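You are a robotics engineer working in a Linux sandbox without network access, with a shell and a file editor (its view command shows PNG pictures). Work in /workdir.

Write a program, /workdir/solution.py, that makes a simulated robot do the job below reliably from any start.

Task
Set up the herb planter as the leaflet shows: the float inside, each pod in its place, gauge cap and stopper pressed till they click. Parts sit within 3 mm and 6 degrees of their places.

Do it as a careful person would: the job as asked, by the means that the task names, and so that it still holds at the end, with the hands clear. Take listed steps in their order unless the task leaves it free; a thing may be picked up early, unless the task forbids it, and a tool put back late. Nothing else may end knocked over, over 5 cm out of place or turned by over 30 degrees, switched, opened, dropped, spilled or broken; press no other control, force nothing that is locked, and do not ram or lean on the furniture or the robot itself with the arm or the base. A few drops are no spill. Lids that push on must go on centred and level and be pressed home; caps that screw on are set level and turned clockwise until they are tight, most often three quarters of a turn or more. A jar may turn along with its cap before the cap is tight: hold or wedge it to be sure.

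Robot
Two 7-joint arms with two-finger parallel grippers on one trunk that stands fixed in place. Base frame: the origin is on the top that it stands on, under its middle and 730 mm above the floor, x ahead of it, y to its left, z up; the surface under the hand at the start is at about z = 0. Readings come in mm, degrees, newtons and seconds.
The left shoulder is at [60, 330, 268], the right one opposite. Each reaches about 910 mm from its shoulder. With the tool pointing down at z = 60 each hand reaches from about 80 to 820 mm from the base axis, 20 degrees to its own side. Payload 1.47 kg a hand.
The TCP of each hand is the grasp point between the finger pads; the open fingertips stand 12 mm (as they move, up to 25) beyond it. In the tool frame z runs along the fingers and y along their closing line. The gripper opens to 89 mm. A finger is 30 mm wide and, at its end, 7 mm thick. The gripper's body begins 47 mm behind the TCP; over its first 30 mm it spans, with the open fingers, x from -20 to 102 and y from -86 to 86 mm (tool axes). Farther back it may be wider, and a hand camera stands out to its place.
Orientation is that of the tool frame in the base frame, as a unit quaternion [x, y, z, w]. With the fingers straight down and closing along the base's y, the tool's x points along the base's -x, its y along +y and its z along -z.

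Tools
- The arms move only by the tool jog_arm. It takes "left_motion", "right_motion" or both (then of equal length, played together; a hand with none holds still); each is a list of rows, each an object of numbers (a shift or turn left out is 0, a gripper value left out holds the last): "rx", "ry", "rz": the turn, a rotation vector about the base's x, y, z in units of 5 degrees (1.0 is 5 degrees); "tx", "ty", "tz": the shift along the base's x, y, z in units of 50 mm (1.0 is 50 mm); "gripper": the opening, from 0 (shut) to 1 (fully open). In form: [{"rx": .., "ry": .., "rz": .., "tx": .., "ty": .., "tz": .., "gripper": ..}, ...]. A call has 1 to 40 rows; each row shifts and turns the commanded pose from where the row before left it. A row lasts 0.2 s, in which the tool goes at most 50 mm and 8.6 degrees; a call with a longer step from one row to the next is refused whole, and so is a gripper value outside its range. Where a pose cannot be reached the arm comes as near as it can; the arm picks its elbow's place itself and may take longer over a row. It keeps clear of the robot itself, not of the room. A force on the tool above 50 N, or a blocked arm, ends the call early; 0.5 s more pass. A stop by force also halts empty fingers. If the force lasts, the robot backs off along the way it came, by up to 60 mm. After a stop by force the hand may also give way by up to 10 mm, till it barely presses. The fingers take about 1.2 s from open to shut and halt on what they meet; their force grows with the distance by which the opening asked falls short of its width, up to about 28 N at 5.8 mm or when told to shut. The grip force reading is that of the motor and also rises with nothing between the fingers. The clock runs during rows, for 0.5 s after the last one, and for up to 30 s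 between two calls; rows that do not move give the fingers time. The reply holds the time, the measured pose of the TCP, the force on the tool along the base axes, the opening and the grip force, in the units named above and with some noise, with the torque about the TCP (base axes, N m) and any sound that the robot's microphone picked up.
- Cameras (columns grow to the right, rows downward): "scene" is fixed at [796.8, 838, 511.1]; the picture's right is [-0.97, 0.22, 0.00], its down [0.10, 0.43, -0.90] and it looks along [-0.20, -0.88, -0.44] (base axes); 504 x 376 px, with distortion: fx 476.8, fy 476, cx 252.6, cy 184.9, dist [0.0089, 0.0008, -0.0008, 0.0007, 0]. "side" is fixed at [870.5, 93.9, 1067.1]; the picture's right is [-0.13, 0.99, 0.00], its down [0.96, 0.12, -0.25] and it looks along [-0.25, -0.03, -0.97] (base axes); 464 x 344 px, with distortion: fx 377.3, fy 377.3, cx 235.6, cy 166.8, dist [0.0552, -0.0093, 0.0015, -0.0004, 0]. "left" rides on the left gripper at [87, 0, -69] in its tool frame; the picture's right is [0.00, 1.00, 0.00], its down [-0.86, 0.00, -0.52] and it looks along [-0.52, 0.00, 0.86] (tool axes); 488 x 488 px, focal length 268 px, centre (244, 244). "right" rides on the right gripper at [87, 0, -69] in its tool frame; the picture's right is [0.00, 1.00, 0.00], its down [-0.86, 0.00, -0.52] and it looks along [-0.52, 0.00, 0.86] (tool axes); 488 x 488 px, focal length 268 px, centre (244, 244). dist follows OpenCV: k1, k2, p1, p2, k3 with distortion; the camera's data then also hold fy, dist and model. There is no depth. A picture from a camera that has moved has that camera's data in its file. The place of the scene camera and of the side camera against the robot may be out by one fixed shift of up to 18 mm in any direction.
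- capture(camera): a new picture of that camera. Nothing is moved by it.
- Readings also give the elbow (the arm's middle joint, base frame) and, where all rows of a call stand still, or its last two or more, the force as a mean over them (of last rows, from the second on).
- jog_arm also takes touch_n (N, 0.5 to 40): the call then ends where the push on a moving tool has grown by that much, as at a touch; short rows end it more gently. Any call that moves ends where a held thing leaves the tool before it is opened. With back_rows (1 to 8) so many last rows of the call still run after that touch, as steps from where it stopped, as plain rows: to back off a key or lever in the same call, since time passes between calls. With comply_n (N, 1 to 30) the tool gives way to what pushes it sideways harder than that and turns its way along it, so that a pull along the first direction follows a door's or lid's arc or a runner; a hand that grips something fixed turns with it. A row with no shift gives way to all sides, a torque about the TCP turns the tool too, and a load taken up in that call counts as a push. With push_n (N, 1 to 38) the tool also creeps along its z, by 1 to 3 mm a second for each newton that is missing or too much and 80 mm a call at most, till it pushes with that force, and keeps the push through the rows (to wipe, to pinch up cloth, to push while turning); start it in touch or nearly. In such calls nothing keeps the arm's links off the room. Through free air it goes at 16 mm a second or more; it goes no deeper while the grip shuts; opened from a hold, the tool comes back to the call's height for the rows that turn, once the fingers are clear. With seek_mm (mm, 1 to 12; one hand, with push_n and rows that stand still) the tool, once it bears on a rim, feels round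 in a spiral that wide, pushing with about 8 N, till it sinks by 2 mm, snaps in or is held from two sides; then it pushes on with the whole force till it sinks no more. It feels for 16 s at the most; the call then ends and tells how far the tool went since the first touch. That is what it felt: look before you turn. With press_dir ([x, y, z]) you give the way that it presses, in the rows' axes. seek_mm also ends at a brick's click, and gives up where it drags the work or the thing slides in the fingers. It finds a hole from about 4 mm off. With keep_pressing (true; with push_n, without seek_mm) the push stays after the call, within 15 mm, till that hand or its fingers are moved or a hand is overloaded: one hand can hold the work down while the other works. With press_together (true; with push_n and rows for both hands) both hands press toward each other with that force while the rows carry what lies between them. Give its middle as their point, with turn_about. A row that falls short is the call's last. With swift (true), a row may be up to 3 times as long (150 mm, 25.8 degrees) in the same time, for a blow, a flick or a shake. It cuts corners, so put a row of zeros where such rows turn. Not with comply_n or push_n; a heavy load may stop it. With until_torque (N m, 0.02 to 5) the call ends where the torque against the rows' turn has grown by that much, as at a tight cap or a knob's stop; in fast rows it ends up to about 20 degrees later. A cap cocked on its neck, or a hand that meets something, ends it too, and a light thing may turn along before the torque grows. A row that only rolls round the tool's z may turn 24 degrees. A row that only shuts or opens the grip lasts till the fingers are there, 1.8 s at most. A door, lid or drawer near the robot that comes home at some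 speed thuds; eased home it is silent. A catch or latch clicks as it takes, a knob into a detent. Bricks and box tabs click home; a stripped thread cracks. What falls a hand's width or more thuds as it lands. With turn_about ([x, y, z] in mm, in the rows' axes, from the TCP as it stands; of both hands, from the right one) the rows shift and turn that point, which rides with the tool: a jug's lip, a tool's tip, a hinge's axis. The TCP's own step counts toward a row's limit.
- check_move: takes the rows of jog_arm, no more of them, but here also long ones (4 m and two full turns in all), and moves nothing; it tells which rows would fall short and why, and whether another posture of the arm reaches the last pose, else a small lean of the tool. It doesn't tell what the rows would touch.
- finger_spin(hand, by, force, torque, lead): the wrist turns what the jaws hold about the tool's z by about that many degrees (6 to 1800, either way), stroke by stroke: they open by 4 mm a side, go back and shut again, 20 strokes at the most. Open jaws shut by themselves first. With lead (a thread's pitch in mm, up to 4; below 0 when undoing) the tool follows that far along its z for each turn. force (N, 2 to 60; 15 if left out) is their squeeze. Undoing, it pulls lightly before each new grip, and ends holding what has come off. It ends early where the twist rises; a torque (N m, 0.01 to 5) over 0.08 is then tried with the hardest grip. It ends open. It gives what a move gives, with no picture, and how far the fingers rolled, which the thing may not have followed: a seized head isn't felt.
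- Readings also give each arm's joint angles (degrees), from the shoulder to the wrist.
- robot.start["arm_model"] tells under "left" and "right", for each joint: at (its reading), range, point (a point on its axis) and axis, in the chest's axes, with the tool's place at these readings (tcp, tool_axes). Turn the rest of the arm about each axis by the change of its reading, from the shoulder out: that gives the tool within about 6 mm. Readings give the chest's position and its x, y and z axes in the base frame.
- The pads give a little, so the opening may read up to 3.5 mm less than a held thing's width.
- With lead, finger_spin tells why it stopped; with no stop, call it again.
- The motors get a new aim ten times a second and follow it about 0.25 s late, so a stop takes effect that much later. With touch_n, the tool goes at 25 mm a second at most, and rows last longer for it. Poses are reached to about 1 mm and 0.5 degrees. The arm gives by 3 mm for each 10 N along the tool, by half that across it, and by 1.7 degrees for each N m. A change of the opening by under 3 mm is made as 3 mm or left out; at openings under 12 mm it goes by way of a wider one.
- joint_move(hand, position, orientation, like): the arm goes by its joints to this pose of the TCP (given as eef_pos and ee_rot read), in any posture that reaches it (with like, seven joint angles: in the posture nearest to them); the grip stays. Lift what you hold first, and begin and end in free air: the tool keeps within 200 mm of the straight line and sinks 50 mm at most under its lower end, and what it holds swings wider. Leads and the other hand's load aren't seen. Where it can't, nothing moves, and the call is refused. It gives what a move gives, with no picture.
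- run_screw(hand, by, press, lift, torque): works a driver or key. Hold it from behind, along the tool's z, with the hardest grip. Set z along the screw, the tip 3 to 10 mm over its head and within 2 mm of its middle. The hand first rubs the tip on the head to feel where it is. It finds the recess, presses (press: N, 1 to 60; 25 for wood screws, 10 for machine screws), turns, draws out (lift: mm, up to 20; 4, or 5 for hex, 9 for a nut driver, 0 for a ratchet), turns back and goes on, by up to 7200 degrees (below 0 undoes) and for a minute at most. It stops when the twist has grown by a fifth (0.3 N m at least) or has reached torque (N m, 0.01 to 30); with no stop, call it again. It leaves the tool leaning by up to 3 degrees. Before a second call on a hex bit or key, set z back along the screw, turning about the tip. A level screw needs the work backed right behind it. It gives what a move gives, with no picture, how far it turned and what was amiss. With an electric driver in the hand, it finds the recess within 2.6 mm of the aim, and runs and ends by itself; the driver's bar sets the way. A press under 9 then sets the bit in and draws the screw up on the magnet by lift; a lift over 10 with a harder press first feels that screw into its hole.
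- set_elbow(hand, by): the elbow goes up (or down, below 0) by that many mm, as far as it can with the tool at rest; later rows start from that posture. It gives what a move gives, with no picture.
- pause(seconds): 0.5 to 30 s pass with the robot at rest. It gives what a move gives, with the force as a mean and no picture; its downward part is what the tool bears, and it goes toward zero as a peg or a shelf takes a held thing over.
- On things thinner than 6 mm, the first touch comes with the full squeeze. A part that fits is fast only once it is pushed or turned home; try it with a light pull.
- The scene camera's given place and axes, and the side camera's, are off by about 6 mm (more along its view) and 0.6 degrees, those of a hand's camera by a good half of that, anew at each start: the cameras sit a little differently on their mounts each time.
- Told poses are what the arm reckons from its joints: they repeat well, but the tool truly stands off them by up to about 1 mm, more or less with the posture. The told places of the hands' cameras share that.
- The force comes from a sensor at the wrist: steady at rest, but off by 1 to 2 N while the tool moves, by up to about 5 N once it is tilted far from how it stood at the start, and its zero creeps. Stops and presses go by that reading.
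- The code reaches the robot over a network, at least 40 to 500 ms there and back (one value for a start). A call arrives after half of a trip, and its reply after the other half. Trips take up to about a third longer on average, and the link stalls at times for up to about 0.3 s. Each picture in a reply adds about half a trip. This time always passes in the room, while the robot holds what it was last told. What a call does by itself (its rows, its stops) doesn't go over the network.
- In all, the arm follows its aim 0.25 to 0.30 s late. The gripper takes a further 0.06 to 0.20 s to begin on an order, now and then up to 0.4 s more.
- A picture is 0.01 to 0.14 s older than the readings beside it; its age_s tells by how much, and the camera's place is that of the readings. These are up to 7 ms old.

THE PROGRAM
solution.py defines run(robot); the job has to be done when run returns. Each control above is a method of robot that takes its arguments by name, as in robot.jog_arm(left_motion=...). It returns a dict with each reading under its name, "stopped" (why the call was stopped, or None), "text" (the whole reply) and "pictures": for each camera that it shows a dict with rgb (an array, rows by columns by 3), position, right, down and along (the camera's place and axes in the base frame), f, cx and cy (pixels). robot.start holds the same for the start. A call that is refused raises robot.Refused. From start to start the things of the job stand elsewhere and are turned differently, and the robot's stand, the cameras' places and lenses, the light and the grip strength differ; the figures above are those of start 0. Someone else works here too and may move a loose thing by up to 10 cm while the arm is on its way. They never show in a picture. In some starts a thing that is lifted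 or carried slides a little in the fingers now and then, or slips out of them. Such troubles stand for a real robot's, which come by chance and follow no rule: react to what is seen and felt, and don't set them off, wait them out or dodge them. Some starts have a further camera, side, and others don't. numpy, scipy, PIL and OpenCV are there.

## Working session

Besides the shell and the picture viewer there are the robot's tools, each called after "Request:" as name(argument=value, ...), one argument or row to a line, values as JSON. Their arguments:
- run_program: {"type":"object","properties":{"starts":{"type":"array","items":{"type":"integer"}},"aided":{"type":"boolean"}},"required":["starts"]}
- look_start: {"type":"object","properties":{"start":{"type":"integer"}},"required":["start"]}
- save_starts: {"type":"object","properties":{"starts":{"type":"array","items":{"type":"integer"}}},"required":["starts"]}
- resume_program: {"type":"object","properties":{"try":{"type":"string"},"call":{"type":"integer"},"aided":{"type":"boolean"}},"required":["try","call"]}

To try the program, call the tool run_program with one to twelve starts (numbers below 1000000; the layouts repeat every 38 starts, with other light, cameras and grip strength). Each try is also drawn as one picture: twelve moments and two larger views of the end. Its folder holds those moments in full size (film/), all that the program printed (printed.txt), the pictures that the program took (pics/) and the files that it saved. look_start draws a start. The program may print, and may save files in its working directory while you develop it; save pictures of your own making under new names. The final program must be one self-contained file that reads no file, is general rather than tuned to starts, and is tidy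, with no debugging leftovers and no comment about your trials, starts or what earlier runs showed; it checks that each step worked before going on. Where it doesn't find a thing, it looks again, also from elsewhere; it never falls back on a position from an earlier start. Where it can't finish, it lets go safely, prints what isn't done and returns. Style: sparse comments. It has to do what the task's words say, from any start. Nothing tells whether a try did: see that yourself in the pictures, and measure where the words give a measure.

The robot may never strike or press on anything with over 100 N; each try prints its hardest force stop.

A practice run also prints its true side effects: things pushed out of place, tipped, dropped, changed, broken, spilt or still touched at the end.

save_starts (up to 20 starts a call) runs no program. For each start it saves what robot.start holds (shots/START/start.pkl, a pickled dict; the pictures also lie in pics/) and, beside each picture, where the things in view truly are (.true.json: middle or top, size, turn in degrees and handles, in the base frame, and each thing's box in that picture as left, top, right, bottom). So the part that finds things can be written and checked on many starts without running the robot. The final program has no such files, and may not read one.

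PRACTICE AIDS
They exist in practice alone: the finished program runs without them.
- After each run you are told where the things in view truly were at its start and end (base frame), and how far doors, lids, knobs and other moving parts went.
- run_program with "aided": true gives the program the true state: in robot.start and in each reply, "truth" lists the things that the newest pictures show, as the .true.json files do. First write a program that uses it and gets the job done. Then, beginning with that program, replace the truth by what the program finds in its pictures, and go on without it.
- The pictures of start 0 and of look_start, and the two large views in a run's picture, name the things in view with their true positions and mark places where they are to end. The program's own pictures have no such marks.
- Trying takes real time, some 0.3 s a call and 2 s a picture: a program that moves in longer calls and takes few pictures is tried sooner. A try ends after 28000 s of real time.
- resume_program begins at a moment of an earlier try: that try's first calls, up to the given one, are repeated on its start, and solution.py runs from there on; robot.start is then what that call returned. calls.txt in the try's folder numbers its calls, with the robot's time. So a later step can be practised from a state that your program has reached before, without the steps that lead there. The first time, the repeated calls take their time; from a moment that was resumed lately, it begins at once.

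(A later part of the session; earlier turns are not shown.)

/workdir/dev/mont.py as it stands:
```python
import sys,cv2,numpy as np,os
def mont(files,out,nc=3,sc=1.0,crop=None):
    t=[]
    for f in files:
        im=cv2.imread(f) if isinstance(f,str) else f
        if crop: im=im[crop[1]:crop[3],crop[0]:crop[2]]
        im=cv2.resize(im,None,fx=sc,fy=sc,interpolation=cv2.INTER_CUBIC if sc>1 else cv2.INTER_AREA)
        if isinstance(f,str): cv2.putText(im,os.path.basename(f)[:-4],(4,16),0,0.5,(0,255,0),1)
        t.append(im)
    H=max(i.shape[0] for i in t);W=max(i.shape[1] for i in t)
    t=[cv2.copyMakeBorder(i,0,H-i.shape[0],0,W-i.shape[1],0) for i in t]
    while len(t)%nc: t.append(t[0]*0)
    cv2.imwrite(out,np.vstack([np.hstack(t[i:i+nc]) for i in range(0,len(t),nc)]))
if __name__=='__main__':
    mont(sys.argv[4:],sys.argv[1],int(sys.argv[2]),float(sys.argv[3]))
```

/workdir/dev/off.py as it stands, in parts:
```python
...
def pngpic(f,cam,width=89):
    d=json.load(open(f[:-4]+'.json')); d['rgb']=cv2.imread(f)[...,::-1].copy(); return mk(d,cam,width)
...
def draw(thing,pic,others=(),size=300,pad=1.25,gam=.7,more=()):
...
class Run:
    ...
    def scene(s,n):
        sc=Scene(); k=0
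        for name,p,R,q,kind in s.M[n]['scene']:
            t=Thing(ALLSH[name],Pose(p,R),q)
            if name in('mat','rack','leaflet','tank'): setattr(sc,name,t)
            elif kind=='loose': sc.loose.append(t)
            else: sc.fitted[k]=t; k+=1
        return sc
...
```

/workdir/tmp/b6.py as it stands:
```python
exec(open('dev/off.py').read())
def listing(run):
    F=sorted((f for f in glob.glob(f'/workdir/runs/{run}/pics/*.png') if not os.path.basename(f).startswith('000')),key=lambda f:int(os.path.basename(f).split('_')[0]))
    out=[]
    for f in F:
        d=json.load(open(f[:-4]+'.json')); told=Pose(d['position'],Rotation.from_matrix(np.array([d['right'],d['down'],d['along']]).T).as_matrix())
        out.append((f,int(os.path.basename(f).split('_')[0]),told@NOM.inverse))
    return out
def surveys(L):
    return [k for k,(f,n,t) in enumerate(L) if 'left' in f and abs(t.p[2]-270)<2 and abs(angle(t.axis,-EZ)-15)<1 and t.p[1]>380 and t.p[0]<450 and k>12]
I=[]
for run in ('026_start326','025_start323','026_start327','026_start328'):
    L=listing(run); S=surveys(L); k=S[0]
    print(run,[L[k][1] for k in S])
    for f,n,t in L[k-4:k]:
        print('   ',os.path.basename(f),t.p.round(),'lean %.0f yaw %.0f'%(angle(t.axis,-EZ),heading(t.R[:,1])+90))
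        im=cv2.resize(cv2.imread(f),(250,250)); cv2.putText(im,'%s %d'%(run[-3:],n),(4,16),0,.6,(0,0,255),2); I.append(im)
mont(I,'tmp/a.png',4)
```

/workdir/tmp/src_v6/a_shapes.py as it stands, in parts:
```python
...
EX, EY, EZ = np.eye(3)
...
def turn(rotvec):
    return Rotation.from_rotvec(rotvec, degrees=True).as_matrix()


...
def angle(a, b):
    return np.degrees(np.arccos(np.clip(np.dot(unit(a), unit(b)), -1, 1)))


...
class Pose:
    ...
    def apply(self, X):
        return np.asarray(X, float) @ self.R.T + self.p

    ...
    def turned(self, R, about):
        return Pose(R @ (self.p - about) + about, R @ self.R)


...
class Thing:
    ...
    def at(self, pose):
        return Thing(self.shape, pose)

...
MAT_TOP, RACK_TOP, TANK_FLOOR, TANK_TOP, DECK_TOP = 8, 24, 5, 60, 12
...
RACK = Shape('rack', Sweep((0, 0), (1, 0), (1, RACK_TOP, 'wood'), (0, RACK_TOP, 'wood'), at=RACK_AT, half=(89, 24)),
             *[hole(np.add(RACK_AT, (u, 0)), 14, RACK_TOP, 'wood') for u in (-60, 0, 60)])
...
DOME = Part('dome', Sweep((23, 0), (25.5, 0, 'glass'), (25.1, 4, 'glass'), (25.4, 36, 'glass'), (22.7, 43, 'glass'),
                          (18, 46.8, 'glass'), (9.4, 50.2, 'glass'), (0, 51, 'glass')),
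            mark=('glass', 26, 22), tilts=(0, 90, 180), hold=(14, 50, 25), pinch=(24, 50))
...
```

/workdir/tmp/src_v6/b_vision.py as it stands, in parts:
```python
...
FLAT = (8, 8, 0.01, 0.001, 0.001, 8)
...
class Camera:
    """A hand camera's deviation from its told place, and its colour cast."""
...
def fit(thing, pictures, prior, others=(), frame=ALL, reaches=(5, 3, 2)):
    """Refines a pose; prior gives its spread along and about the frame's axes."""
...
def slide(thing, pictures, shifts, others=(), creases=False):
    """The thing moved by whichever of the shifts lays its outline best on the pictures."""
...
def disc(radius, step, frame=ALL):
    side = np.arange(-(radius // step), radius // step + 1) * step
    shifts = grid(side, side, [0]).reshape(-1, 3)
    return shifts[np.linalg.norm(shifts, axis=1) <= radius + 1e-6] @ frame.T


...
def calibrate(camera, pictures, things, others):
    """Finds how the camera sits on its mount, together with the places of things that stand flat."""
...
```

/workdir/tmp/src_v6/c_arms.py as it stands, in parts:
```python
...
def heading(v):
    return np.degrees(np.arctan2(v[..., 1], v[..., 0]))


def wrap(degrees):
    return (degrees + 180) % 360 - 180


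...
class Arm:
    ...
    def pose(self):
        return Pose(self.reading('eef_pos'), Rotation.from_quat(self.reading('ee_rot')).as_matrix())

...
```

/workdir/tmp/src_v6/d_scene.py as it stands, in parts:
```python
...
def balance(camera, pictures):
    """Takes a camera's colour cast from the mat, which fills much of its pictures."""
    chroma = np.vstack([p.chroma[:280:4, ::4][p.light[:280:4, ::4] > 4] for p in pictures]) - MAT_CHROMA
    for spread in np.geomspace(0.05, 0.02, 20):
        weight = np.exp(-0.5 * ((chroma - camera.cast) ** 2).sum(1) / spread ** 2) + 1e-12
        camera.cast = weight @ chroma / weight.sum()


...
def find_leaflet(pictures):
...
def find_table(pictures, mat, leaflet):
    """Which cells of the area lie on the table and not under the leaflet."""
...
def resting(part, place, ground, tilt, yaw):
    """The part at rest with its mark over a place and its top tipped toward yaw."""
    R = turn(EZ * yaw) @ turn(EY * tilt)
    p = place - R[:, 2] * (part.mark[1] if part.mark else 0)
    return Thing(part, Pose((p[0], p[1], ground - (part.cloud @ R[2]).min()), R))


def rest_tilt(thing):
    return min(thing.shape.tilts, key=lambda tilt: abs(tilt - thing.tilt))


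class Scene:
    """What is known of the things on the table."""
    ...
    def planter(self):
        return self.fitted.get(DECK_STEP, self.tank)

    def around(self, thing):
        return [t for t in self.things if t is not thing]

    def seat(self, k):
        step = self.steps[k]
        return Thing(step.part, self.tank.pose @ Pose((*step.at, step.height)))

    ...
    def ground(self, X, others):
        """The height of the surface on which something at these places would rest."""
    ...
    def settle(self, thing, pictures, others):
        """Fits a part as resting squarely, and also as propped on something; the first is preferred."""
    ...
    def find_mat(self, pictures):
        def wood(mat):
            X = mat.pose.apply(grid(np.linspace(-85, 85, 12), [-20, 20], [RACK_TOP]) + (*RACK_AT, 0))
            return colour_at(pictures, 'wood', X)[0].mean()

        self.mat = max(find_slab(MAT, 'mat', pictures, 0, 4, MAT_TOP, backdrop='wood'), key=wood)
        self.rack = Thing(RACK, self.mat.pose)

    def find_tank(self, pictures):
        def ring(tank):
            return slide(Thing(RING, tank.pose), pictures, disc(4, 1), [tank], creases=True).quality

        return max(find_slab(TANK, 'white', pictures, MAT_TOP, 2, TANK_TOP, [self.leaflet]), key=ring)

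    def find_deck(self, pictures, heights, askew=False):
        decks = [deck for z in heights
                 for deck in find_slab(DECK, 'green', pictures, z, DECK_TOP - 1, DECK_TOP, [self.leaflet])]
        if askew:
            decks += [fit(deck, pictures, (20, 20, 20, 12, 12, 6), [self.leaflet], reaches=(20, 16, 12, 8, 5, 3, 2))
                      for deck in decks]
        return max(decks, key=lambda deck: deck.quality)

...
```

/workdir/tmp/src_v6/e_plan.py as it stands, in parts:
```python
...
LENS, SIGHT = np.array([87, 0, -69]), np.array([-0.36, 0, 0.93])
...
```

View /workdir/tmp/a.png

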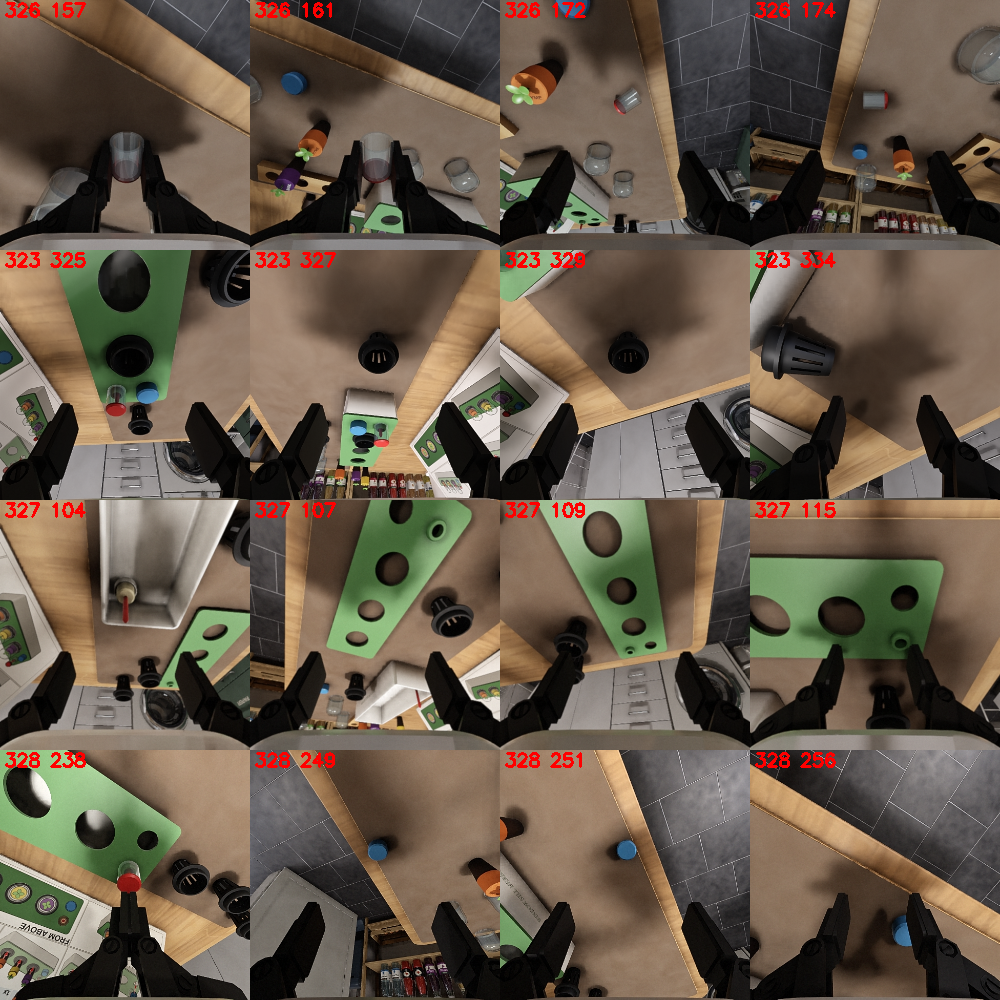

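Request:
run_program(
  starts=[4171,9258,15023,27790,48316,70452,133907,561184],
)

```text
start 4171: the program ran to its end; ended at 1424 s after 841 calls; force stops 0; side effects: none; picture: runs/027_start4171/film.png
truly, at the start (base frame, mm): level float middle [664.0, -81.0, 48.0], turned -41.0 degrees; green planter deck middle [645.0, -290.0, 18.0], turned 90.0 degrees; black net pot middle [528.0, -411.0, 36.0], turned -113.0 degrees; purple basil pod middle [541.0, 297.0, 47.0], turned -98.0 degrees; clear dome middle [625.0, 180.0, 34.0], turned 90.0 degrees; black net pot middle [495.0, -317.0, 36.0], turned 90.0 degrees; yellow mint pod middle [384.0, 155.0, 39.0], turned 30.0 degrees; clear dome middle [546.0, 211.0, 34.0], turned 158.0 degrees; black net pot middle [599.0, -83.0, 36.0], turned 163.0 degrees; orange thyme pod middle [480.0, 210.0, 47.0], turned 90.0 degrees; clear dome middle [614.0, 380.0, 34.0], turned 175.0 degrees; gauge cap middle [718.0, 31.0, 21.0], turned -18.0 degrees; blue filler stopper middle [665.0, 49.0, 19.0], turned -49.0 degrees; white planter tank middle [495.0, -25.0, 38.0], turned 90.0 degrees; herb planter leaflet middle [234.0, -102.0, 133.0], turned 89.0 degrees; brown potting mat middle [585.0, -25.0, 12.0], turned 90.0 degrees
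truly, at the end (base frame, mm): level float middle [474.0, -133.0, 53.0], turned -78.0 degrees; green planter deck middle [495.0, -25.0, 70.0], turned 90.0 degrees; black net pot middle [497.0, 63.0, 58.0], turned -57.0 degrees; purple basil pod middle [496.0, -77.0, 73.0], turned -107.0 degrees; clear dome middle [496.0, -6.0, 101.0], turned 101.0 degrees; black net pot middle [496.0, -6.0, 58.0], turned 100.0 degrees; yellow mint pod middle [496.0, -7.0, 73.0], turned 41.0 degrees; clear dome middle [496.0, -77.0, 101.0], turned 88.0 degrees; black net pot middle [496.0, -76.0, 58.0], turned -146.0 degrees; orange thyme pod middle [496.0, 63.0, 73.0], turned 80.0 degrees; clear dome middle [497.0, 63.0, 101.0], turned 7.0 degrees; gauge cap middle [473.0, -133.0, 89.0], turned 82.0 degrees; blue filler stopper middle [515.0, -133.0, 77.0], turned -40.0 degrees; platter middle [390.0, -345.0, -127.0], turned 90.0 degrees; herb planter leaflet middle [234.0, -102.0, 133.0], turned 89.0 degrees
Trying again: the deck has moved
Trying again: the right arm stopped: stopped in row 12 (right hand): the held thing left the tool; the commanded pose is now the measured one
Trying again: the planter is not where it was
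Trying again: the left arm stopped: stopped in row 7 (left hand): the held thing left the tool; the commanded pose is now the measured one
Trying again: the left arm stopped: stopped in row 9 (left hand): the held thing left the tool; the commanded pose is now the measured one
The planter is set up.

start 9258: the program ran to its end; ended at 976 s after 573 calls; force stops 0; side effects: none; picture: runs/027_start9258/film.png
truly, at the start (base frame, mm): level float middle [664.0, 48.0, 48.0], turned 166.0 degrees; green planter deck middle [645.0, -290.0, 18.0], turned 90.0 degrees; black net pot middle [472.0, -409.0, 36.0], turned -100.0 degrees; purple basil pod middle [480.0, 270.0, 47.0], turned 90.0 degrees; clear dome middle [649.0, 212.0, 34.0], turned 12.0 degrees; black net pot middle [504.0, -322.0, 36.0], turned -160.0 degrees; yellow mint pod middle [353.0, 254.0, 39.0], turned -154.0 degrees; clear dome middle [548.0, 190.0, 34.0], turned 20.0 degrees; black net pot middle [495.0, -229.0, 36.0], turned 90.0 degrees; orange thyme pod middle [593.0, 92.0, 47.0], turned 146.0 degrees; clear dome middle [562.0, 392.0, 34.0], turned -62.0 degrees; gauge cap middle [725.0, 234.0, 21.0], turned 24.0 degrees; blue filler stopper middle [735.0, -9.0, 19.0], turned -159.0 degrees; herb planter leaflet middle [248.0, -114.0, 133.0], turned 87.0 degrees; white planter tank middle [495.0, -25.0, 38.0], turned 90.0 degrees; brown potting mat middle [585.0, -25.0, 12.0], turned 90.0 degrees
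truly, at the end (base frame, mm): level float middle [473.0, -134.0, 53.0], turned 136.0 degrees; green planter deck middle [495.0, -25.0, 70.0], turned 90.0 degrees; black net pot middle [495.0, -7.0, 58.0], turned -88.0 degrees; purple basil pod middle [495.0, -77.0, 73.0], turned 78.0 degrees; clear dome middle [495.0, -7.0, 101.0], turned 2.0 degrees; black net pot middle [496.0, 63.0, 58.0], turned -150.0 degrees; yellow mint pod middle [495.0, -8.0, 73.0], turned -162.0 degrees; clear dome middle [495.0, -77.0, 101.0], turned -31.0 degrees; black net pot middle [495.0, -77.0, 58.0], turned 101.0 degrees; orange thyme pod middle [495.0, 63.0, 73.0], turned 136.0 degrees; clear dome middle [496.0, 63.0, 101.0], turned -70.0 degrees; gauge cap middle [473.0, -133.0, 89.0], turned 36.0 degrees; blue filler stopper middle [515.0, -132.0, 77.0], turned 171.0 degrees; herb planter leaflet middle [248.0, -114.0, 133.0], turned 87.0 degrees
The planter is set up.

start 15023: the program ran to its end; ended at 1056 s after 573 calls; force stops 0; side effects: none; picture: runs/027_start15023/film.png
truly, at the start (base frame, mm): level float middle [682.0, -47.0, 48.0], turned -53.0 degrees; green planter deck middle [645.0, -290.0, 18.0], turned 90.0 degrees; black net pot middle [547.0, -403.0, 36.0], turned -88.0 degrees; purple basil pod middle [689.0, 222.0, 47.0], turned -37.0 degrees; clear dome middle [560.0, 216.0, 34.0], turned 175.0 degrees; black net pot middle [468.0, -347.0, 36.0], turned -91.0 degrees; yellow mint pod middle [433.0, 199.0, 47.0], turned -175.0 degrees; clear dome middle [625.0, 265.0, 34.0], turned 90.0 degrees; black net pot middle [594.0, -77.0, 36.0], turned -76.0 degrees; orange thyme pod middle [630.0, 138.0, 47.0], turned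 19.0 degrees; clear dome middle [589.0, 390.0, 34.0], turned 62.0 degrees; gauge cap middle [736.0, -50.0, 21.0], turned 37.0 degrees; blue filler stopper middle [739.0, -171.0, 19.0], turned -16.0 degrees; herb planter leaflet middle [276.0, -125.0, 133.0], turned 84.0 degrees; white planter tank middle [495.0, -25.0, 38.0], turned 90.0 degrees; brown potting mat middle [585.0, -25.0, 12.0], turned 90.0 degrees
truly, at the end (base frame, mm): level float middle [474.0, -133.0, 53.0], turned -43.0 degrees; green planter deck middle [496.0, -25.0, 70.0], turned 90.0 degrees; black net pot middle [496.0, -77.0, 58.0], turned -17.0 degrees; purple basil pod middle [496.0, -77.0, 73.0], turned -46.0 degrees; clear dome middle [496.0, -76.0, 101.0], turned 105.0 degrees; black net pot middle [497.0, -7.0, 58.0], turned -81.0 degrees; yellow mint pod middle [497.0, -6.0, 73.0], turned 175.0 degrees; clear dome middle [496.0, -7.0, 101.0], turned 80.0 degrees; black net pot middle [497.0, 63.0, 58.0], turned -26.0 degrees; orange thyme pod middle [497.0, 63.0, 73.0], turned 9.0 degrees; clear dome middle [497.0, 63.0, 101.0], turned 52.0 degrees; gauge cap middle [474.0, -133.0, 89.0], turned -59.0 degrees; blue filler stopper middle [516.0, -133.0, 77.0], turned -26.0 degrees; herb planter leaflet middle [276.0, -125.0, 133.0], turned 84.0 degrees
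The planter is set up.

start 27790: the program ran to its end; ended at 1019 s after 613 calls; force stops 0; side effects: none; picture: runs/027_start27790/film.png
truly, at the start (base frame, mm): level float middle [724.0, -171.0, 48.0], turned -155.0 degrees; green planter deck middle [645.0, -290.0, 18.0], turned 90.0 degrees; black net pot middle [528.0, -439.0, 36.0], turned 124.0 degrees; purple basil pod middle [739.0, 216.0, 47.0], turned -60.0 degrees; clear dome middle [612.0, 152.0, 34.0], turned -87.0 degrees; black net pot middle [495.0, -317.0, 36.0], turned 90.0 degrees; yellow mint pod middle [292.0, 321.0, 39.0], turned -130.0 degrees; clear dome middle [600.0, 65.0, 34.0], turned -133.0 degrees; black net pot middle [628.0, -56.0, 36.0], turned -29.0 degrees; orange thyme pod middle [623.0, 255.0, 47.0], turned 165.0 degrees; clear dome middle [644.0, 338.0, 34.0], turned -80.0 degrees; gauge cap middle [691.0, 69.0, 21.0], turned -92.0 degrees; blue filler stopper middle [550.0, 271.0, 19.0], turned 61.0 degrees; white planter tank middle [495.0, -25.0, 38.0], turned 90.0 degrees; herb planter leaflet middle [228.0, -44.0, 133.0], turned 92.0 degrees; brown potting mat middle [585.0, -25.0, 12.0], turned 90.0 degrees
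truly, at the end (base frame, mm): level float middle [473.0, -133.0, 53.0], turned -146.0 degrees; green planter deck middle [496.0, -25.0, 70.0], turned 90.0 degrees; black net pot middle [496.0, -77.0, 58.0], turned -164.0 degrees; purple basil pod middle [496.0, -77.0, 73.0], turned -110.0 degrees; clear dome middle [496.0, 64.0, 101.0], turned -97.0 degrees; black net pot middle [496.0, -7.0, 58.0], turned 100.0 degrees; yellow mint pod middle [497.0, -8.0, 73.0], turned -140.0 degrees; clear dome middle [496.0, -7.0, 101.0], turned 177.0 degrees; black net pot middle [496.0, 63.0, 58.0], turned -19.0 degrees; orange thyme pod middle [497.0, 63.0, 73.0], turned 155.0 degrees; clear dome middle [496.0, -76.0, 101.0], turned -109.0 degrees; gauge cap middle [473.0, -133.0, 89.0], turned 170.0 degrees; blue filler stopper middle [515.0, -133.0, 77.0], turned 50.0 degrees; pizza roll middle [436.0, -387.0, -117.0], turned -90.0 degrees; pizza roll middle [344.0, -387.0, -117.0], turned 50.0 degrees; platter middle [390.0, -345.0, -127.0], turned 90.0 degrees
Trying again: the gauge cap has moved
The planter is set up.

start 48316: the program ran to its end; ended at 1149 s after 645 calls; force stops 0; side effects: none; picture: runs/027_start48316/film.png
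truly, at the start (base frame, mm): level float middle [681.0, 97.0, 48.0], turned -65.0 degrees; green planter deck middle [645.0, -290.0, 18.0], turned 90.0 degrees; black net pot middle [528.0, -395.0, 36.0], turned -122.0 degrees; purple basil pod middle [441.0, 192.0, 47.0], turned 134.0 degrees; clear dome middle [552.0, 199.0, 34.0], turned 72.0 degrees; black net pot middle [488.0, -288.0, 36.0], turned -107.0 degrees; yellow mint pod middle [429.0, 269.0, 47.0], turned -66.0 degrees; clear dome middle [625.0, 265.0, 34.0], turned 90.0 degrees; black net pot middle [617.0, 67.0, 36.0], turned -78.0 degrees; orange thyme pod middle [581.0, -50.0, 47.0], turned -174.0 degrees; clear dome middle [585.0, 407.0, 31.0], turned 153.0 degrees; gauge cap middle [655.0, 4.0, 21.0], turned 171.0 degrees; blue filler stopper middle [690.0, 218.0, 19.0], turned -143.0 degrees; white planter tank middle [495.0, -25.0, 38.0], turned 90.0 degrees; brown potting mat middle [585.0, -25.0, 12.0], turned 90.0 degrees; herb planter leaflet middle [234.0, -95.0, 133.0], turned 92.0 degrees
truly, at the end (base frame, mm): level float middle [473.0, -132.0, 53.0], turned -96.0 degrees; green planter deck middle [495.0, -25.0, 70.0], turned 90.0 degrees; black net pot middle [496.0, -78.0, 58.0], turned -52.0 degrees; purple basil pod middle [496.0, -78.0, 73.0], turned 123.0 degrees; clear dome middle [496.0, 64.0, 101.0], turned 49.0 degrees; black net pot middle [495.0, 64.0, 58.0], turned -96.0 degrees; yellow mint pod middle [496.0, -7.0, 73.0], turned -75.0 degrees; clear dome middle [495.0, -77.0, 101.0], turned 81.0 degrees; black net pot middle [496.0, -8.0, 58.0], turned -88.0 degrees; orange thyme pod middle [496.0, 64.0, 73.0], turned 179.0 degrees; clear dome middle [496.0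, -8.0, 101.0], turned 122.0 degrees; gauge cap middle [473.0, -133.0, 89.0], turned -13.0 degrees; blue filler stopper middle [515.0, -133.0, 77.0], turned -158.0 degrees; herb planter leaflet middle [234.0, -95.0, 133.0], turned 92.0 degrees
Trying again: the right arm stopped: stopped in row 7 (right hand): the held thing left the tool; the commanded pose is now the measured one
Trying again: the left arm stopped: stopped in row 9 (left hand): the held thing left the tool; the commanded pose is now the measured one
The planter is set up.

start 70452: the program ran to its end; ended at 1075 s after 575 calls; force stops 0; side effects: none; picture: runs/027_start70452/film.png
truly, at the start (base frame, mm): level float middle [689.0, 38.0, 48.0], turned -155.0 degrees; green planter deck middle [645.0, -290.0, 18.0], turned 90.0 degrees; black net pot middle [544.0, -418.0, 36.0], turned -39.0 degrees; purple basil pod middle [688.0, 155.0, 47.0], turned 174.0 degrees; clear dome middle [605.0, -9.0, 34.0], turned 114.0 degrees; black net pot middle [495.0, -317.0, 36.0], turned 90.0 degrees; yellow mint pod middle [514.0, 391.0, 47.0], turned 173.0 degrees; clear dome middle [547.0, 209.0, 34.0], turned -13.0 degrees; black net pot middle [537.0, -222.0, 36.0], turned 169.0 degrees; orange thyme pod middle [635.0, 87.0, 47.0], turned -60.0 degrees; clear dome middle [633.0, 327.0, 34.0], turned -97.0 degrees; gauge cap middle [733.0, 141.0, 21.0], turned -1.0 degrees; blue filler stopper middle [684.0, 206.0, 19.0], turned -83.0 degrees; herb planter leaflet middle [217.0, -29.0, 133.0], turned 106.0 degrees; white planter tank middle [495.0, -25.0, 38.0], turned 90.0 degrees; brown potting mat middle [585.0, -25.0, 12.0], turned 90.0 degrees
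truly, at the end (base frame, mm): level float middle [473.0, -133.0, 53.0], turned 135.0 degrees; green planter deck middle [495.0, -25.0, 70.0], turned 90.0 degrees; black net pot middle [495.0, -77.0, 58.0], turned 31.0 degrees; purple basil pod middle [495.0, -78.0, 73.0], turned 164.0 degrees; clear dome middle [495.0, -77.0, 101.0], turned 163.0 degrees; black net pot middle [495.0, 62.0, 58.0], turned 100.0 degrees; yellow mint pod middle [495.0, -7.0, 73.0], turned 164.0 degrees; clear dome middle [495.0, 62.0, 101.0], turned -63.0 degrees; black net pot middle [495.0, -8.0, 58.0], turned 180.0 degrees; orange thyme pod middle [494.0, 62.0, 73.0], turned -50.0 degrees; clear dome middle [495.0, -8.0, 101.0], turned -108.0 degrees; gauge cap middle [473.0, -133.0, 89.0], turned -98.0 degrees; blue filler stopper middle [515.0, -133.0, 77.0], turned -33.0 degrees
The planter is set up.

start 133907: the program ran to its end; ended at 1378 s after 817 calls; force stops 0; side effects: none; picture: runs/027_start133907/film.png
truly, at the start (base frame, mm): level float middle [686.0, -19.0, 48.0], turned 163.0 degrees; green planter deck middle [645.0, -290.0, 18.0], turned 90.0 degrees; black net pot middle [489.0, -415.0, 36.0], turned -8.0 degrees; purple basil pod middle [635.0, 269.0, 47.0], turned -22.0 degrees; clear dome middle [625.0, 180.0, 34.0], turned 90.0 degrees; black net pot middle [466.0, -288.0, 36.0], turned -44.0 degrees; yellow mint pod middle [394.0, 92.0, 39.0], turned -85.0 degrees; clear dome middle [549.0, 245.0, 34.0], turned 123.0 degrees; black net pot middle [609.0, 78.0, 36.0], turned -1.0 degrees; orange thyme pod middle [529.0, 152.0, 47.0], turned 69.0 degrees; clear dome middle [744.0, 260.0, 34.0], turned 9.0 degrees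; gauge cap middle [727.0, 191.0, 21.0], turned 153.0 degrees; blue filler stopper middle [684.0, 137.0, 19.0], turned -139.0 degrees; herb planter leaflet middle [254.0, -92.0, 133.0], turned 93.0 degrees; white planter tank middle [495.0, -25.0, 38.0], turned 90.0 degrees; brown potting mat middle [585.0, -25.0, 12.0], turned 90.0 degrees
truly, at the end (base frame, mm): level float middle [474.0, -133.0, 53.0], turned 114.0 degrees; green planter deck middle [496.0, -26.0, 70.0], turned 90.0 degrees; black net pot middle [497.0, -77.0, 58.0], turned 56.0 degrees; purple basil pod middle [496.0, -77.0, 73.0], turned -32.0 degrees; clear dome middle [497.0, -9.0, 101.0], turned 80.0 degrees; black net pot middle [497.0, 62.0, 58.0], turned -34.0 degrees; yellow mint pod middle [496.0, -8.0, 73.0], turned -94.0 degrees; clear dome middle [497.0, 62.0, 101.0], turned 155.0 degrees; black net pot middle [497.0, -8.0, 58.0], turned -10.0 degrees; orange thyme pod middle [497.0, 62.0, 73.0], turned 82.0 degrees; clear dome middle [497.0, -77.0, 101.0], turned -41.0 degrees; gauge cap middle [474.0, -134.0, 89.0], turned 35.0 degrees; blue filler stopper middle [516.0, -134.0, 77.0], turned -150.0 degrees; herb planter leaflet middle [254.0, -92.0, 133.0], turned 93.0 degrees
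Trying again: the left arm stopped: stopped in row 11 (left hand): the held thing left the tool; the commanded pose is now the measured one
Trying again: the dome does not go in
The planter is set up.

start 561184: the program ran to its end; ended at 1017 s after 574 calls; force stops 0; side effects: none; picture: runs/027_start561184/film.png
truly, at the start (base frame, mm): level float middle [689.0, 38.0, 48.0], turned -155.0 degrees; green planter deck middle [645.0, -290.0, 18.0], turned 90.0 degrees; black net pot middle [544.0, -418.0, 36.0], turned -39.0 degrees; purple basil pod middle [688.0, 155.0, 47.0], turned 174.0 degrees; clear dome middle [605.0, -9.0, 34.0], turned 114.0 degrees; black net pot middle [495.0, -317.0, 36.0], turned 90.0 degrees; yellow mint pod middle [514.0, 391.0, 47.0], turned 173.0 degrees; clear dome middle [547.0, 209.0, 34.0], turned -13.0 degrees; black net pot middle [537.0, -222.0, 36.0], turned 169.0 degrees; orange thyme pod middle [635.0, 87.0, 47.0], turned -60.0 degrees; clear dome middle [633.0, 327.0, 34.0], turned -97.0 degrees; gauge cap middle [733.0, 141.0, 21.0], turned -1.0 degrees; blue filler stopper middle [684.0, 206.0, 19.0], turned -83.0 degrees; white planter tank middle [495.0, -25.0, 38.0], turned 90.0 degrees; brown potting mat middle [585.0, -25.0, 12.0], turned 90.0 degrees; herb planter leaflet middle [217.0, -29.0, 133.0], turned 106.0 degrees
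truly, at the end (base frame, mm): level float middle [473.0, -132.0, 53.0], turned 135.0 degrees; green planter deck middle [495.0, -25.0, 70.0], turned 90.0 degrees; black net pot middle [496.0, -77.0, 58.0], turned 31.0 degrees; purple basil pod middle [495.0, -78.0, 73.0], turned 164.0 degrees; clear dome middle [496.0, -77.0, 101.0], turned 164.0 degrees; black net pot middle [496.0, 62.0, 58.0], turned 100.0 degrees; yellow mint pod middle [496.0, -8.0, 73.0], turned 163.0 degrees; clear dome middle [496.0, 62.0, 101.0], turned -63.0 degrees; black net pot middle [496.0, -8.0, 58.0], turned 180.0 degrees; orange thyme pod middle [495.0, 61.0, 73.0], turned -49.0 degrees; clear dome middle [496.0, -8.0, 101.0], turned -108.0 degrees; gauge cap middle [473.0, -133.0, 89.0], turned -98.0 degrees; blue filler stopper middle [515.0, -133.0, 77.0], turned -33.0 degrees
The planter is set up.
```

```bash
cd /workdir && cat > tmp/b7.py <<'E'
exec(open('tmp/b6.py').read().split("I=[]")[0])
I=[]
for run,j,m in (('027_start4171',2,5),('027_start133907',1,10)):
    L=listing(run); S=surveys(L); k=S[j]
    print(run,[L[k][1] for k in S])
    for f,n,t in L[k-m:k]:
        print('   ',os.path.basename(f),t.p.round(1),'lean %.0f yaw %.0f'%(angle(t.axis,-EZ),heading(t.R[:,1])+90))
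        im=cv2.imread(f)
        if m==10: im=im[130:440,89:399]
        im=cv2.resize(im,(260,260)); cv2.putText(im,'%s %d'%(run[9:],n),(4,16),0,.6,(0,0,255),2); I.append(im)
mont(I,'tmp/a.png',5)
E
python tmp/b7.py
```

```text
027_start4171 [117, 433, 658, 741, 791]
    631_left.png [629.6 162.9 174.5] lean 10 yaw -75
    636_left.png [624.7 182.1  85.9] lean 0 yaw -45
    641_left.png [623.6 183.3  43.3] lean 0 yaw -45
    644_left.png [495.4  -5.8 181.9] lean 0 yaw -55
    648_left.png [638.7 167.  182.4] lean 0 yaw -31
027_start133907 [524, 737]
    636_left.png [612.7 236.6 187.4] lean 38 yaw -69
    647_left.png [617.4 259.1 173.6] lean 10 yaw 71
    650_left.png [617.9 222.1 174.7] lean 10 yaw -69
    655_left.png [611.8 236.2  85.2] lean 0 yaw -54
    660_left.png [612.2 241.3  44.9] lean 6 yaw -55
    663_left.png [495.9  62.2 184.2] lean 0 yaw -55
    665_left.png [497.8  62.7 160.4] lean 0 yaw -55
    694_left.png [496.3  62.8 177.8] lean 0 yaw -55
    696_left.png [497.6  63.6 160.9] lean 0 yaw -55
    727_left.png [611.2 240.5 182.2] lean 1 yaw -24
```

View /workdir/tmp/a.png

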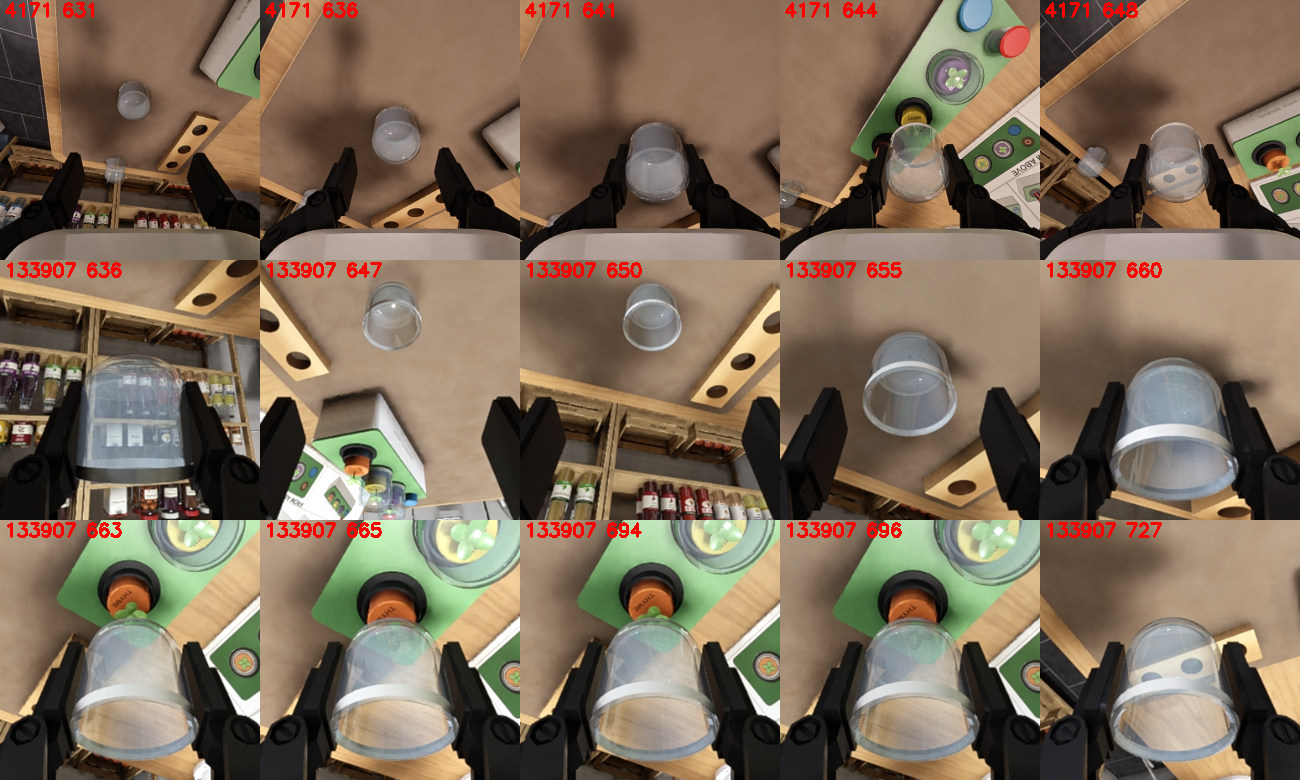

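```bash
cd /workdir && cat > dev/clean.py <<'E'
exec(open('/workdir/dev/off.py').read())
class Clean:
    """Pictures of a run without the dev wrapper, with the cameras calibrated anew."""
    def __init__(s,run):
        s.F={int(os.path.basename(f).split('_')[0]):f for f in glob.glob(f'/workdir/runs/{run}/pics/*.png') if not os.path.basename(f).startswith('000')}
        s.N=sorted(s.F); s.cams={'left':Camera(),'right':Camera()}
        C=[s.pic(n) for n in s.N[:22]]; S=C[:12]
        for h,c in s.cams.items(): balance(c,[p for p in S if p.hand==h])
        sc=s.sc=Scene(); sc.find_mat(S); sc.leaflet=find_leaflet(S); sc.tank=sc.find_tank(S); deck=sc.find_deck(S,[MAT_TOP]); sc.loose=[deck]
        for h,c in s.cams.items(): calibrate(c,[p for p in C if p.hand==h],[sc.tank,deck],sc.things)
        sc.mat=fit(sc.mat,C,FLAT); sc.rack=Thing(RACK,sc.mat.pose); sc.table=find_table(C,sc.mat,sc.leaflet); sc.loose=[]
    def pic(s,n,width=89):
        h='left' if 'left' in s.F[n] else 'right'; p=pngpic(s.F[n],s.cams[h],width); p.hand=h; p.n=n; return p
def flip(t): return t.at(t.pose.turned(turn(turn(EZ*heading(t.pose.axis))@EY*180),t.middle))
E
cat > tmp/c1.py <<'E'
exec(open('dev/clean.py').read())
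I=[]
r=Clean('027_start133907'); sc=r.sc
for k in range(12): sc.fitted[k]=sc.seat(k)
print([n for n in r.N if n>520])
P=[r.pic(647),r.pic(650)]; t=resting(DOME,np.array([612,240,0.]),8,0,0); t=sc.settle(slide(t,P,disc(15,1.5)),P,sc.things); f=sc.settle(flip(t),P,sc.things)
print('upturned dome: as upright %.2f t%.0f, flipped %.2f t%.0f'%(t.quality,t.tilt,f.quality,f.tilt)); I+=[draw(x,p,size=200) for x in (t,f) for p in P]
N=[n for n in r.N if 520<n<636]
for a,b in zip(N,N[1:]):
    P=[r.pic(a),r.pic(b)]
    if all(p.tool.p[2]<200 and p.tool.p[2]>130 for p in P) and 100<abs(wrap(heading(P[0].tool.R[:,1])-heading(P[1].tool.R[:,1])))<170:
        c=np.mean([p.tool.apply(LENS)+p.tool.R@SIGHT*((33-p.tool.apply(LENS)[2])/(p.tool.R@SIGHT)[2]) for p in P],0)
        if sc.ground(c[None],sc.things)[0]>30: continue
        G=sorted([slide(resting(DOME,c,sc.ground(c[None],sc.things)[0],90,y),P,disc(9,1.5)) for y in range(0,360,20)],key=lambda t:-t.quality)
        t=sc.settle(G[0],P,sc.things); f=sc.settle(flip(t),P,sc.things); print(a,b,c.round(),'lying %.2f h%.0f flipped %.2f h%.0f'%(t.quality,heading(t.pose.axis),f.quality,heading(f.pose.axis))); I+=[draw(x,p,size=200) for x in (t,f) for p in P]
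I=I[:12]
r=Clean('027_start4171'); sc=r.sc
for k in range(11): sc.fitted[k]=sc.seat(k)
for n in (626,): pass
p=r.pic(644,50); O=sc.around(sc.planter); near=fit(sc.planter,[p],FLAT,O); far=fit(sc.planter,[p],FLAT,O,reaches=(16,12,7,4,2))
for x in (near,far): print('planter q%.2f'%x.quality,abs(x.cloud-sc.planter.cloud).max().round(1),x.pose.p-sc.planter.pose.p); I.append(draw(x,p,O,size=200,pad=.8))
I.append(cv2.resize(cv2.cvtColor(p.maps['green'],cv2.COLOR_GRAY2BGR),(200,200)))
mont(I,'tmp/a.png',4)
E
python tmp/c1.py
```

```text
[524, 526, 528, 530, 532, 534, 538, 540, 542, 544, 546, 548, 551, 553, 558, 563, 567, 569, 578, 580, 585, 587, 593, 598, 601, 603, 612, 614, 620, 622, 628, 633, 636, 647, 650, 655, 660, 663, 665, 694, 696, 727, 737, 739, 741, 743, 745, 747, 750, 752, 754, 756, 758, 760, 763, 765, 768, 770, 775, 780, 783, 793, 795, 801, 807, 810, 820, 822, 827, 832, 835, 837, 848, 850, 853, 855, 857, 859, 861, 863, 865, 867, 870, 872]
upturned dome: as upright 0.38 t10, flipped 0.72 t180
551 553 [747. 261.  33.] lying 0.35 h166 flipped 0.29 h-13
578 580 [487. -87.  33.] lying 0.09 h-16 flipped 0.31 h161
585 587 [628. 180.  33.] lying 0.39 h-96 flipped 0.33 h86
612 614 [485. -14.  33.] lying 0.13 h166 flipped 0.27 h-13
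620 622 [540. 150.  33.] lying 0.68 h-90 flipped 0.46 h92
planter q0.42 3.1 [-0.59  2.79  0.  ]
planter q0.42 3.1 [-0.59  2.79  0.  ]
```

View /workdir/tmp/a.png

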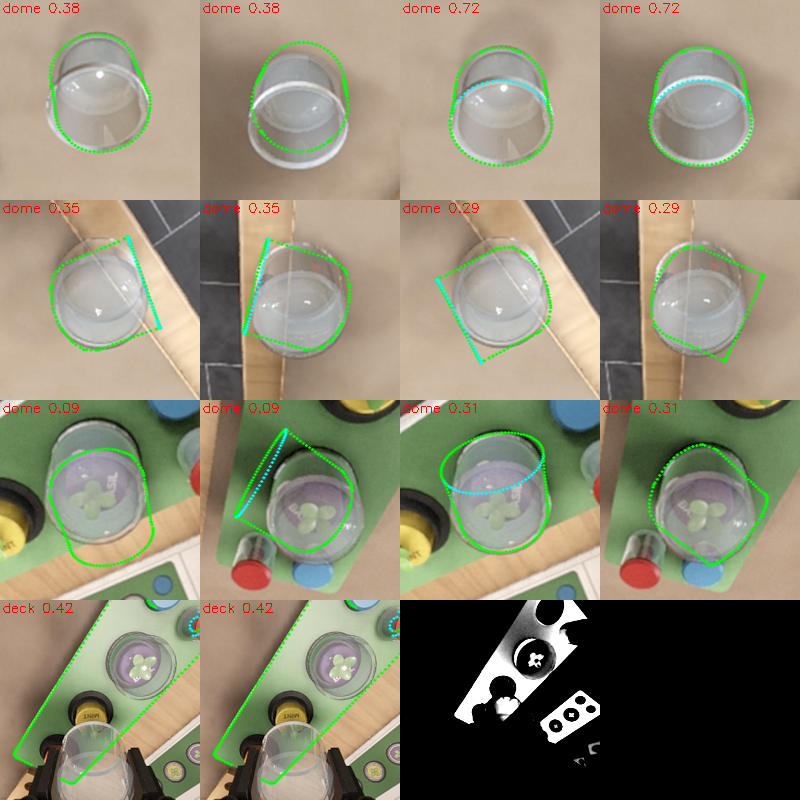

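```bash
cd /workdir && cat > tmp/c2.py <<'E'
exec(open('dev/clean.py').read())
import collections
res=collections.defaultdict(list)
for run in sys.argv[1:]:
    try: r=Run(run)
    except Exception as e: continue
    N=list(r.M)
    for a,b,c in zip(N,N[1:],N[2:]):
        if (r.M[a]['tag'],r.M[b]['tag'],r.M[c]['tag'])==('advance','advance','take'):
            sc=r.scene(c); tool=Pose(*r.M[c]['tool']); t=min(sc.loose,key=lambda t:np.linalg.norm(t.middle-tool.apply(EZ*55)))
            if 180 not in t.shape.tilts: continue
            P=[r.pic(a),r.pic(b)]; O=sc.around(t); t0=sc.settle(t,P,O); f=sc.settle(flip(t0),P,O)
            res[t.shape.name,rest_tilt(t)].append(round(float(t0.quality-f.quality),2))
            if f.quality>t0.quality-0.06: print('  close',run,a,t.shape.name,'t%.0f q%.2f -> t%.0f q%.2f'%(t0.tilt,t0.quality,f.tilt,f.quality),[x['tilt'] for x in r.M[b]['truth'] if np.linalg.norm(x['centre']-t.middle)<15])
for k,v in sorted(res.items()): print(k,len(v),'lowest',sorted(v)[:4],'median',np.median(v))
E
L=$(ls -d runs/018_* runs/02[0-3]_* | xargs -n1 basename); A=$(echo $L | tr ' ' '\n' | awk 'NR%2==0'); B=$(echo $L | tr ' ' '\n' | awk 'NR%2==1')
(python tmp/c2.py $A > tmp/o1.txt 2>&1 & python tmp/c2.py $B > tmp/o2.txt 2>&1; wait); cat tmp/o1.txt tmp/o2.txt | cut -c1-170
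```

```text
  close 020_start106 258 stopper t0 q0.56 -> t180 q0.55 [0]
('dome', 0) 31 lowest [0.27, 0.27, 0.29, 0.3] median 0.39
('dome', 90) 2 lowest [0.22, 0.24] median 0.22999999999999998
('gauge cap', 0) 12 lowest [0.34, 0.34, 0.37, 0.37] median 0.4
('gauge cap', 90) 23 lowest [0.18, 0.28, 0.29, 0.29] median 0.35
('net pot', 0) 38 lowest [0.33, 0.36, 0.36, 0.38] median 0.485
('net pot', 75) 5 lowest [0.37, 0.42, 0.46, 0.51] median 0.46
('stopper', 0) 14 lowest [0.01, 0.19, 0.23, 0.24] median 0.265
  close 022_start108 270 stopper t0 q0.64 -> t174 q0.59 [0]
('dome', 0) 37 lowest [0.25, 0.25, 0.26, 0.29] median 0.4
('dome', 90) 3 lowest [0.16, 0.17, 0.33] median 0.17
('dome', 180) 1 lowest [0.42] median 0.42
('gauge cap', 0) 11 lowest [0.35, 0.35, 0.36, 0.37] median 0.38
('gauge cap', 90) 24 lowest [0.26, 0.31, 0.34, 0.34] median 0.37
('net pot', 0) 40 lowest [0.21, 0.39, 0.4, 0.42] median 0.5
('net pot', 75) 4 lowest [0.29, 0.38, 0.4, 0.42] median 0.39
('stopper', 0) 13 lowest [0.04, 0.2, 0.21, 0.23] median 0.27
('stopper', 90) 4 lowest [0.11, 0.13, 0.2, 0.2] median 0.165
```

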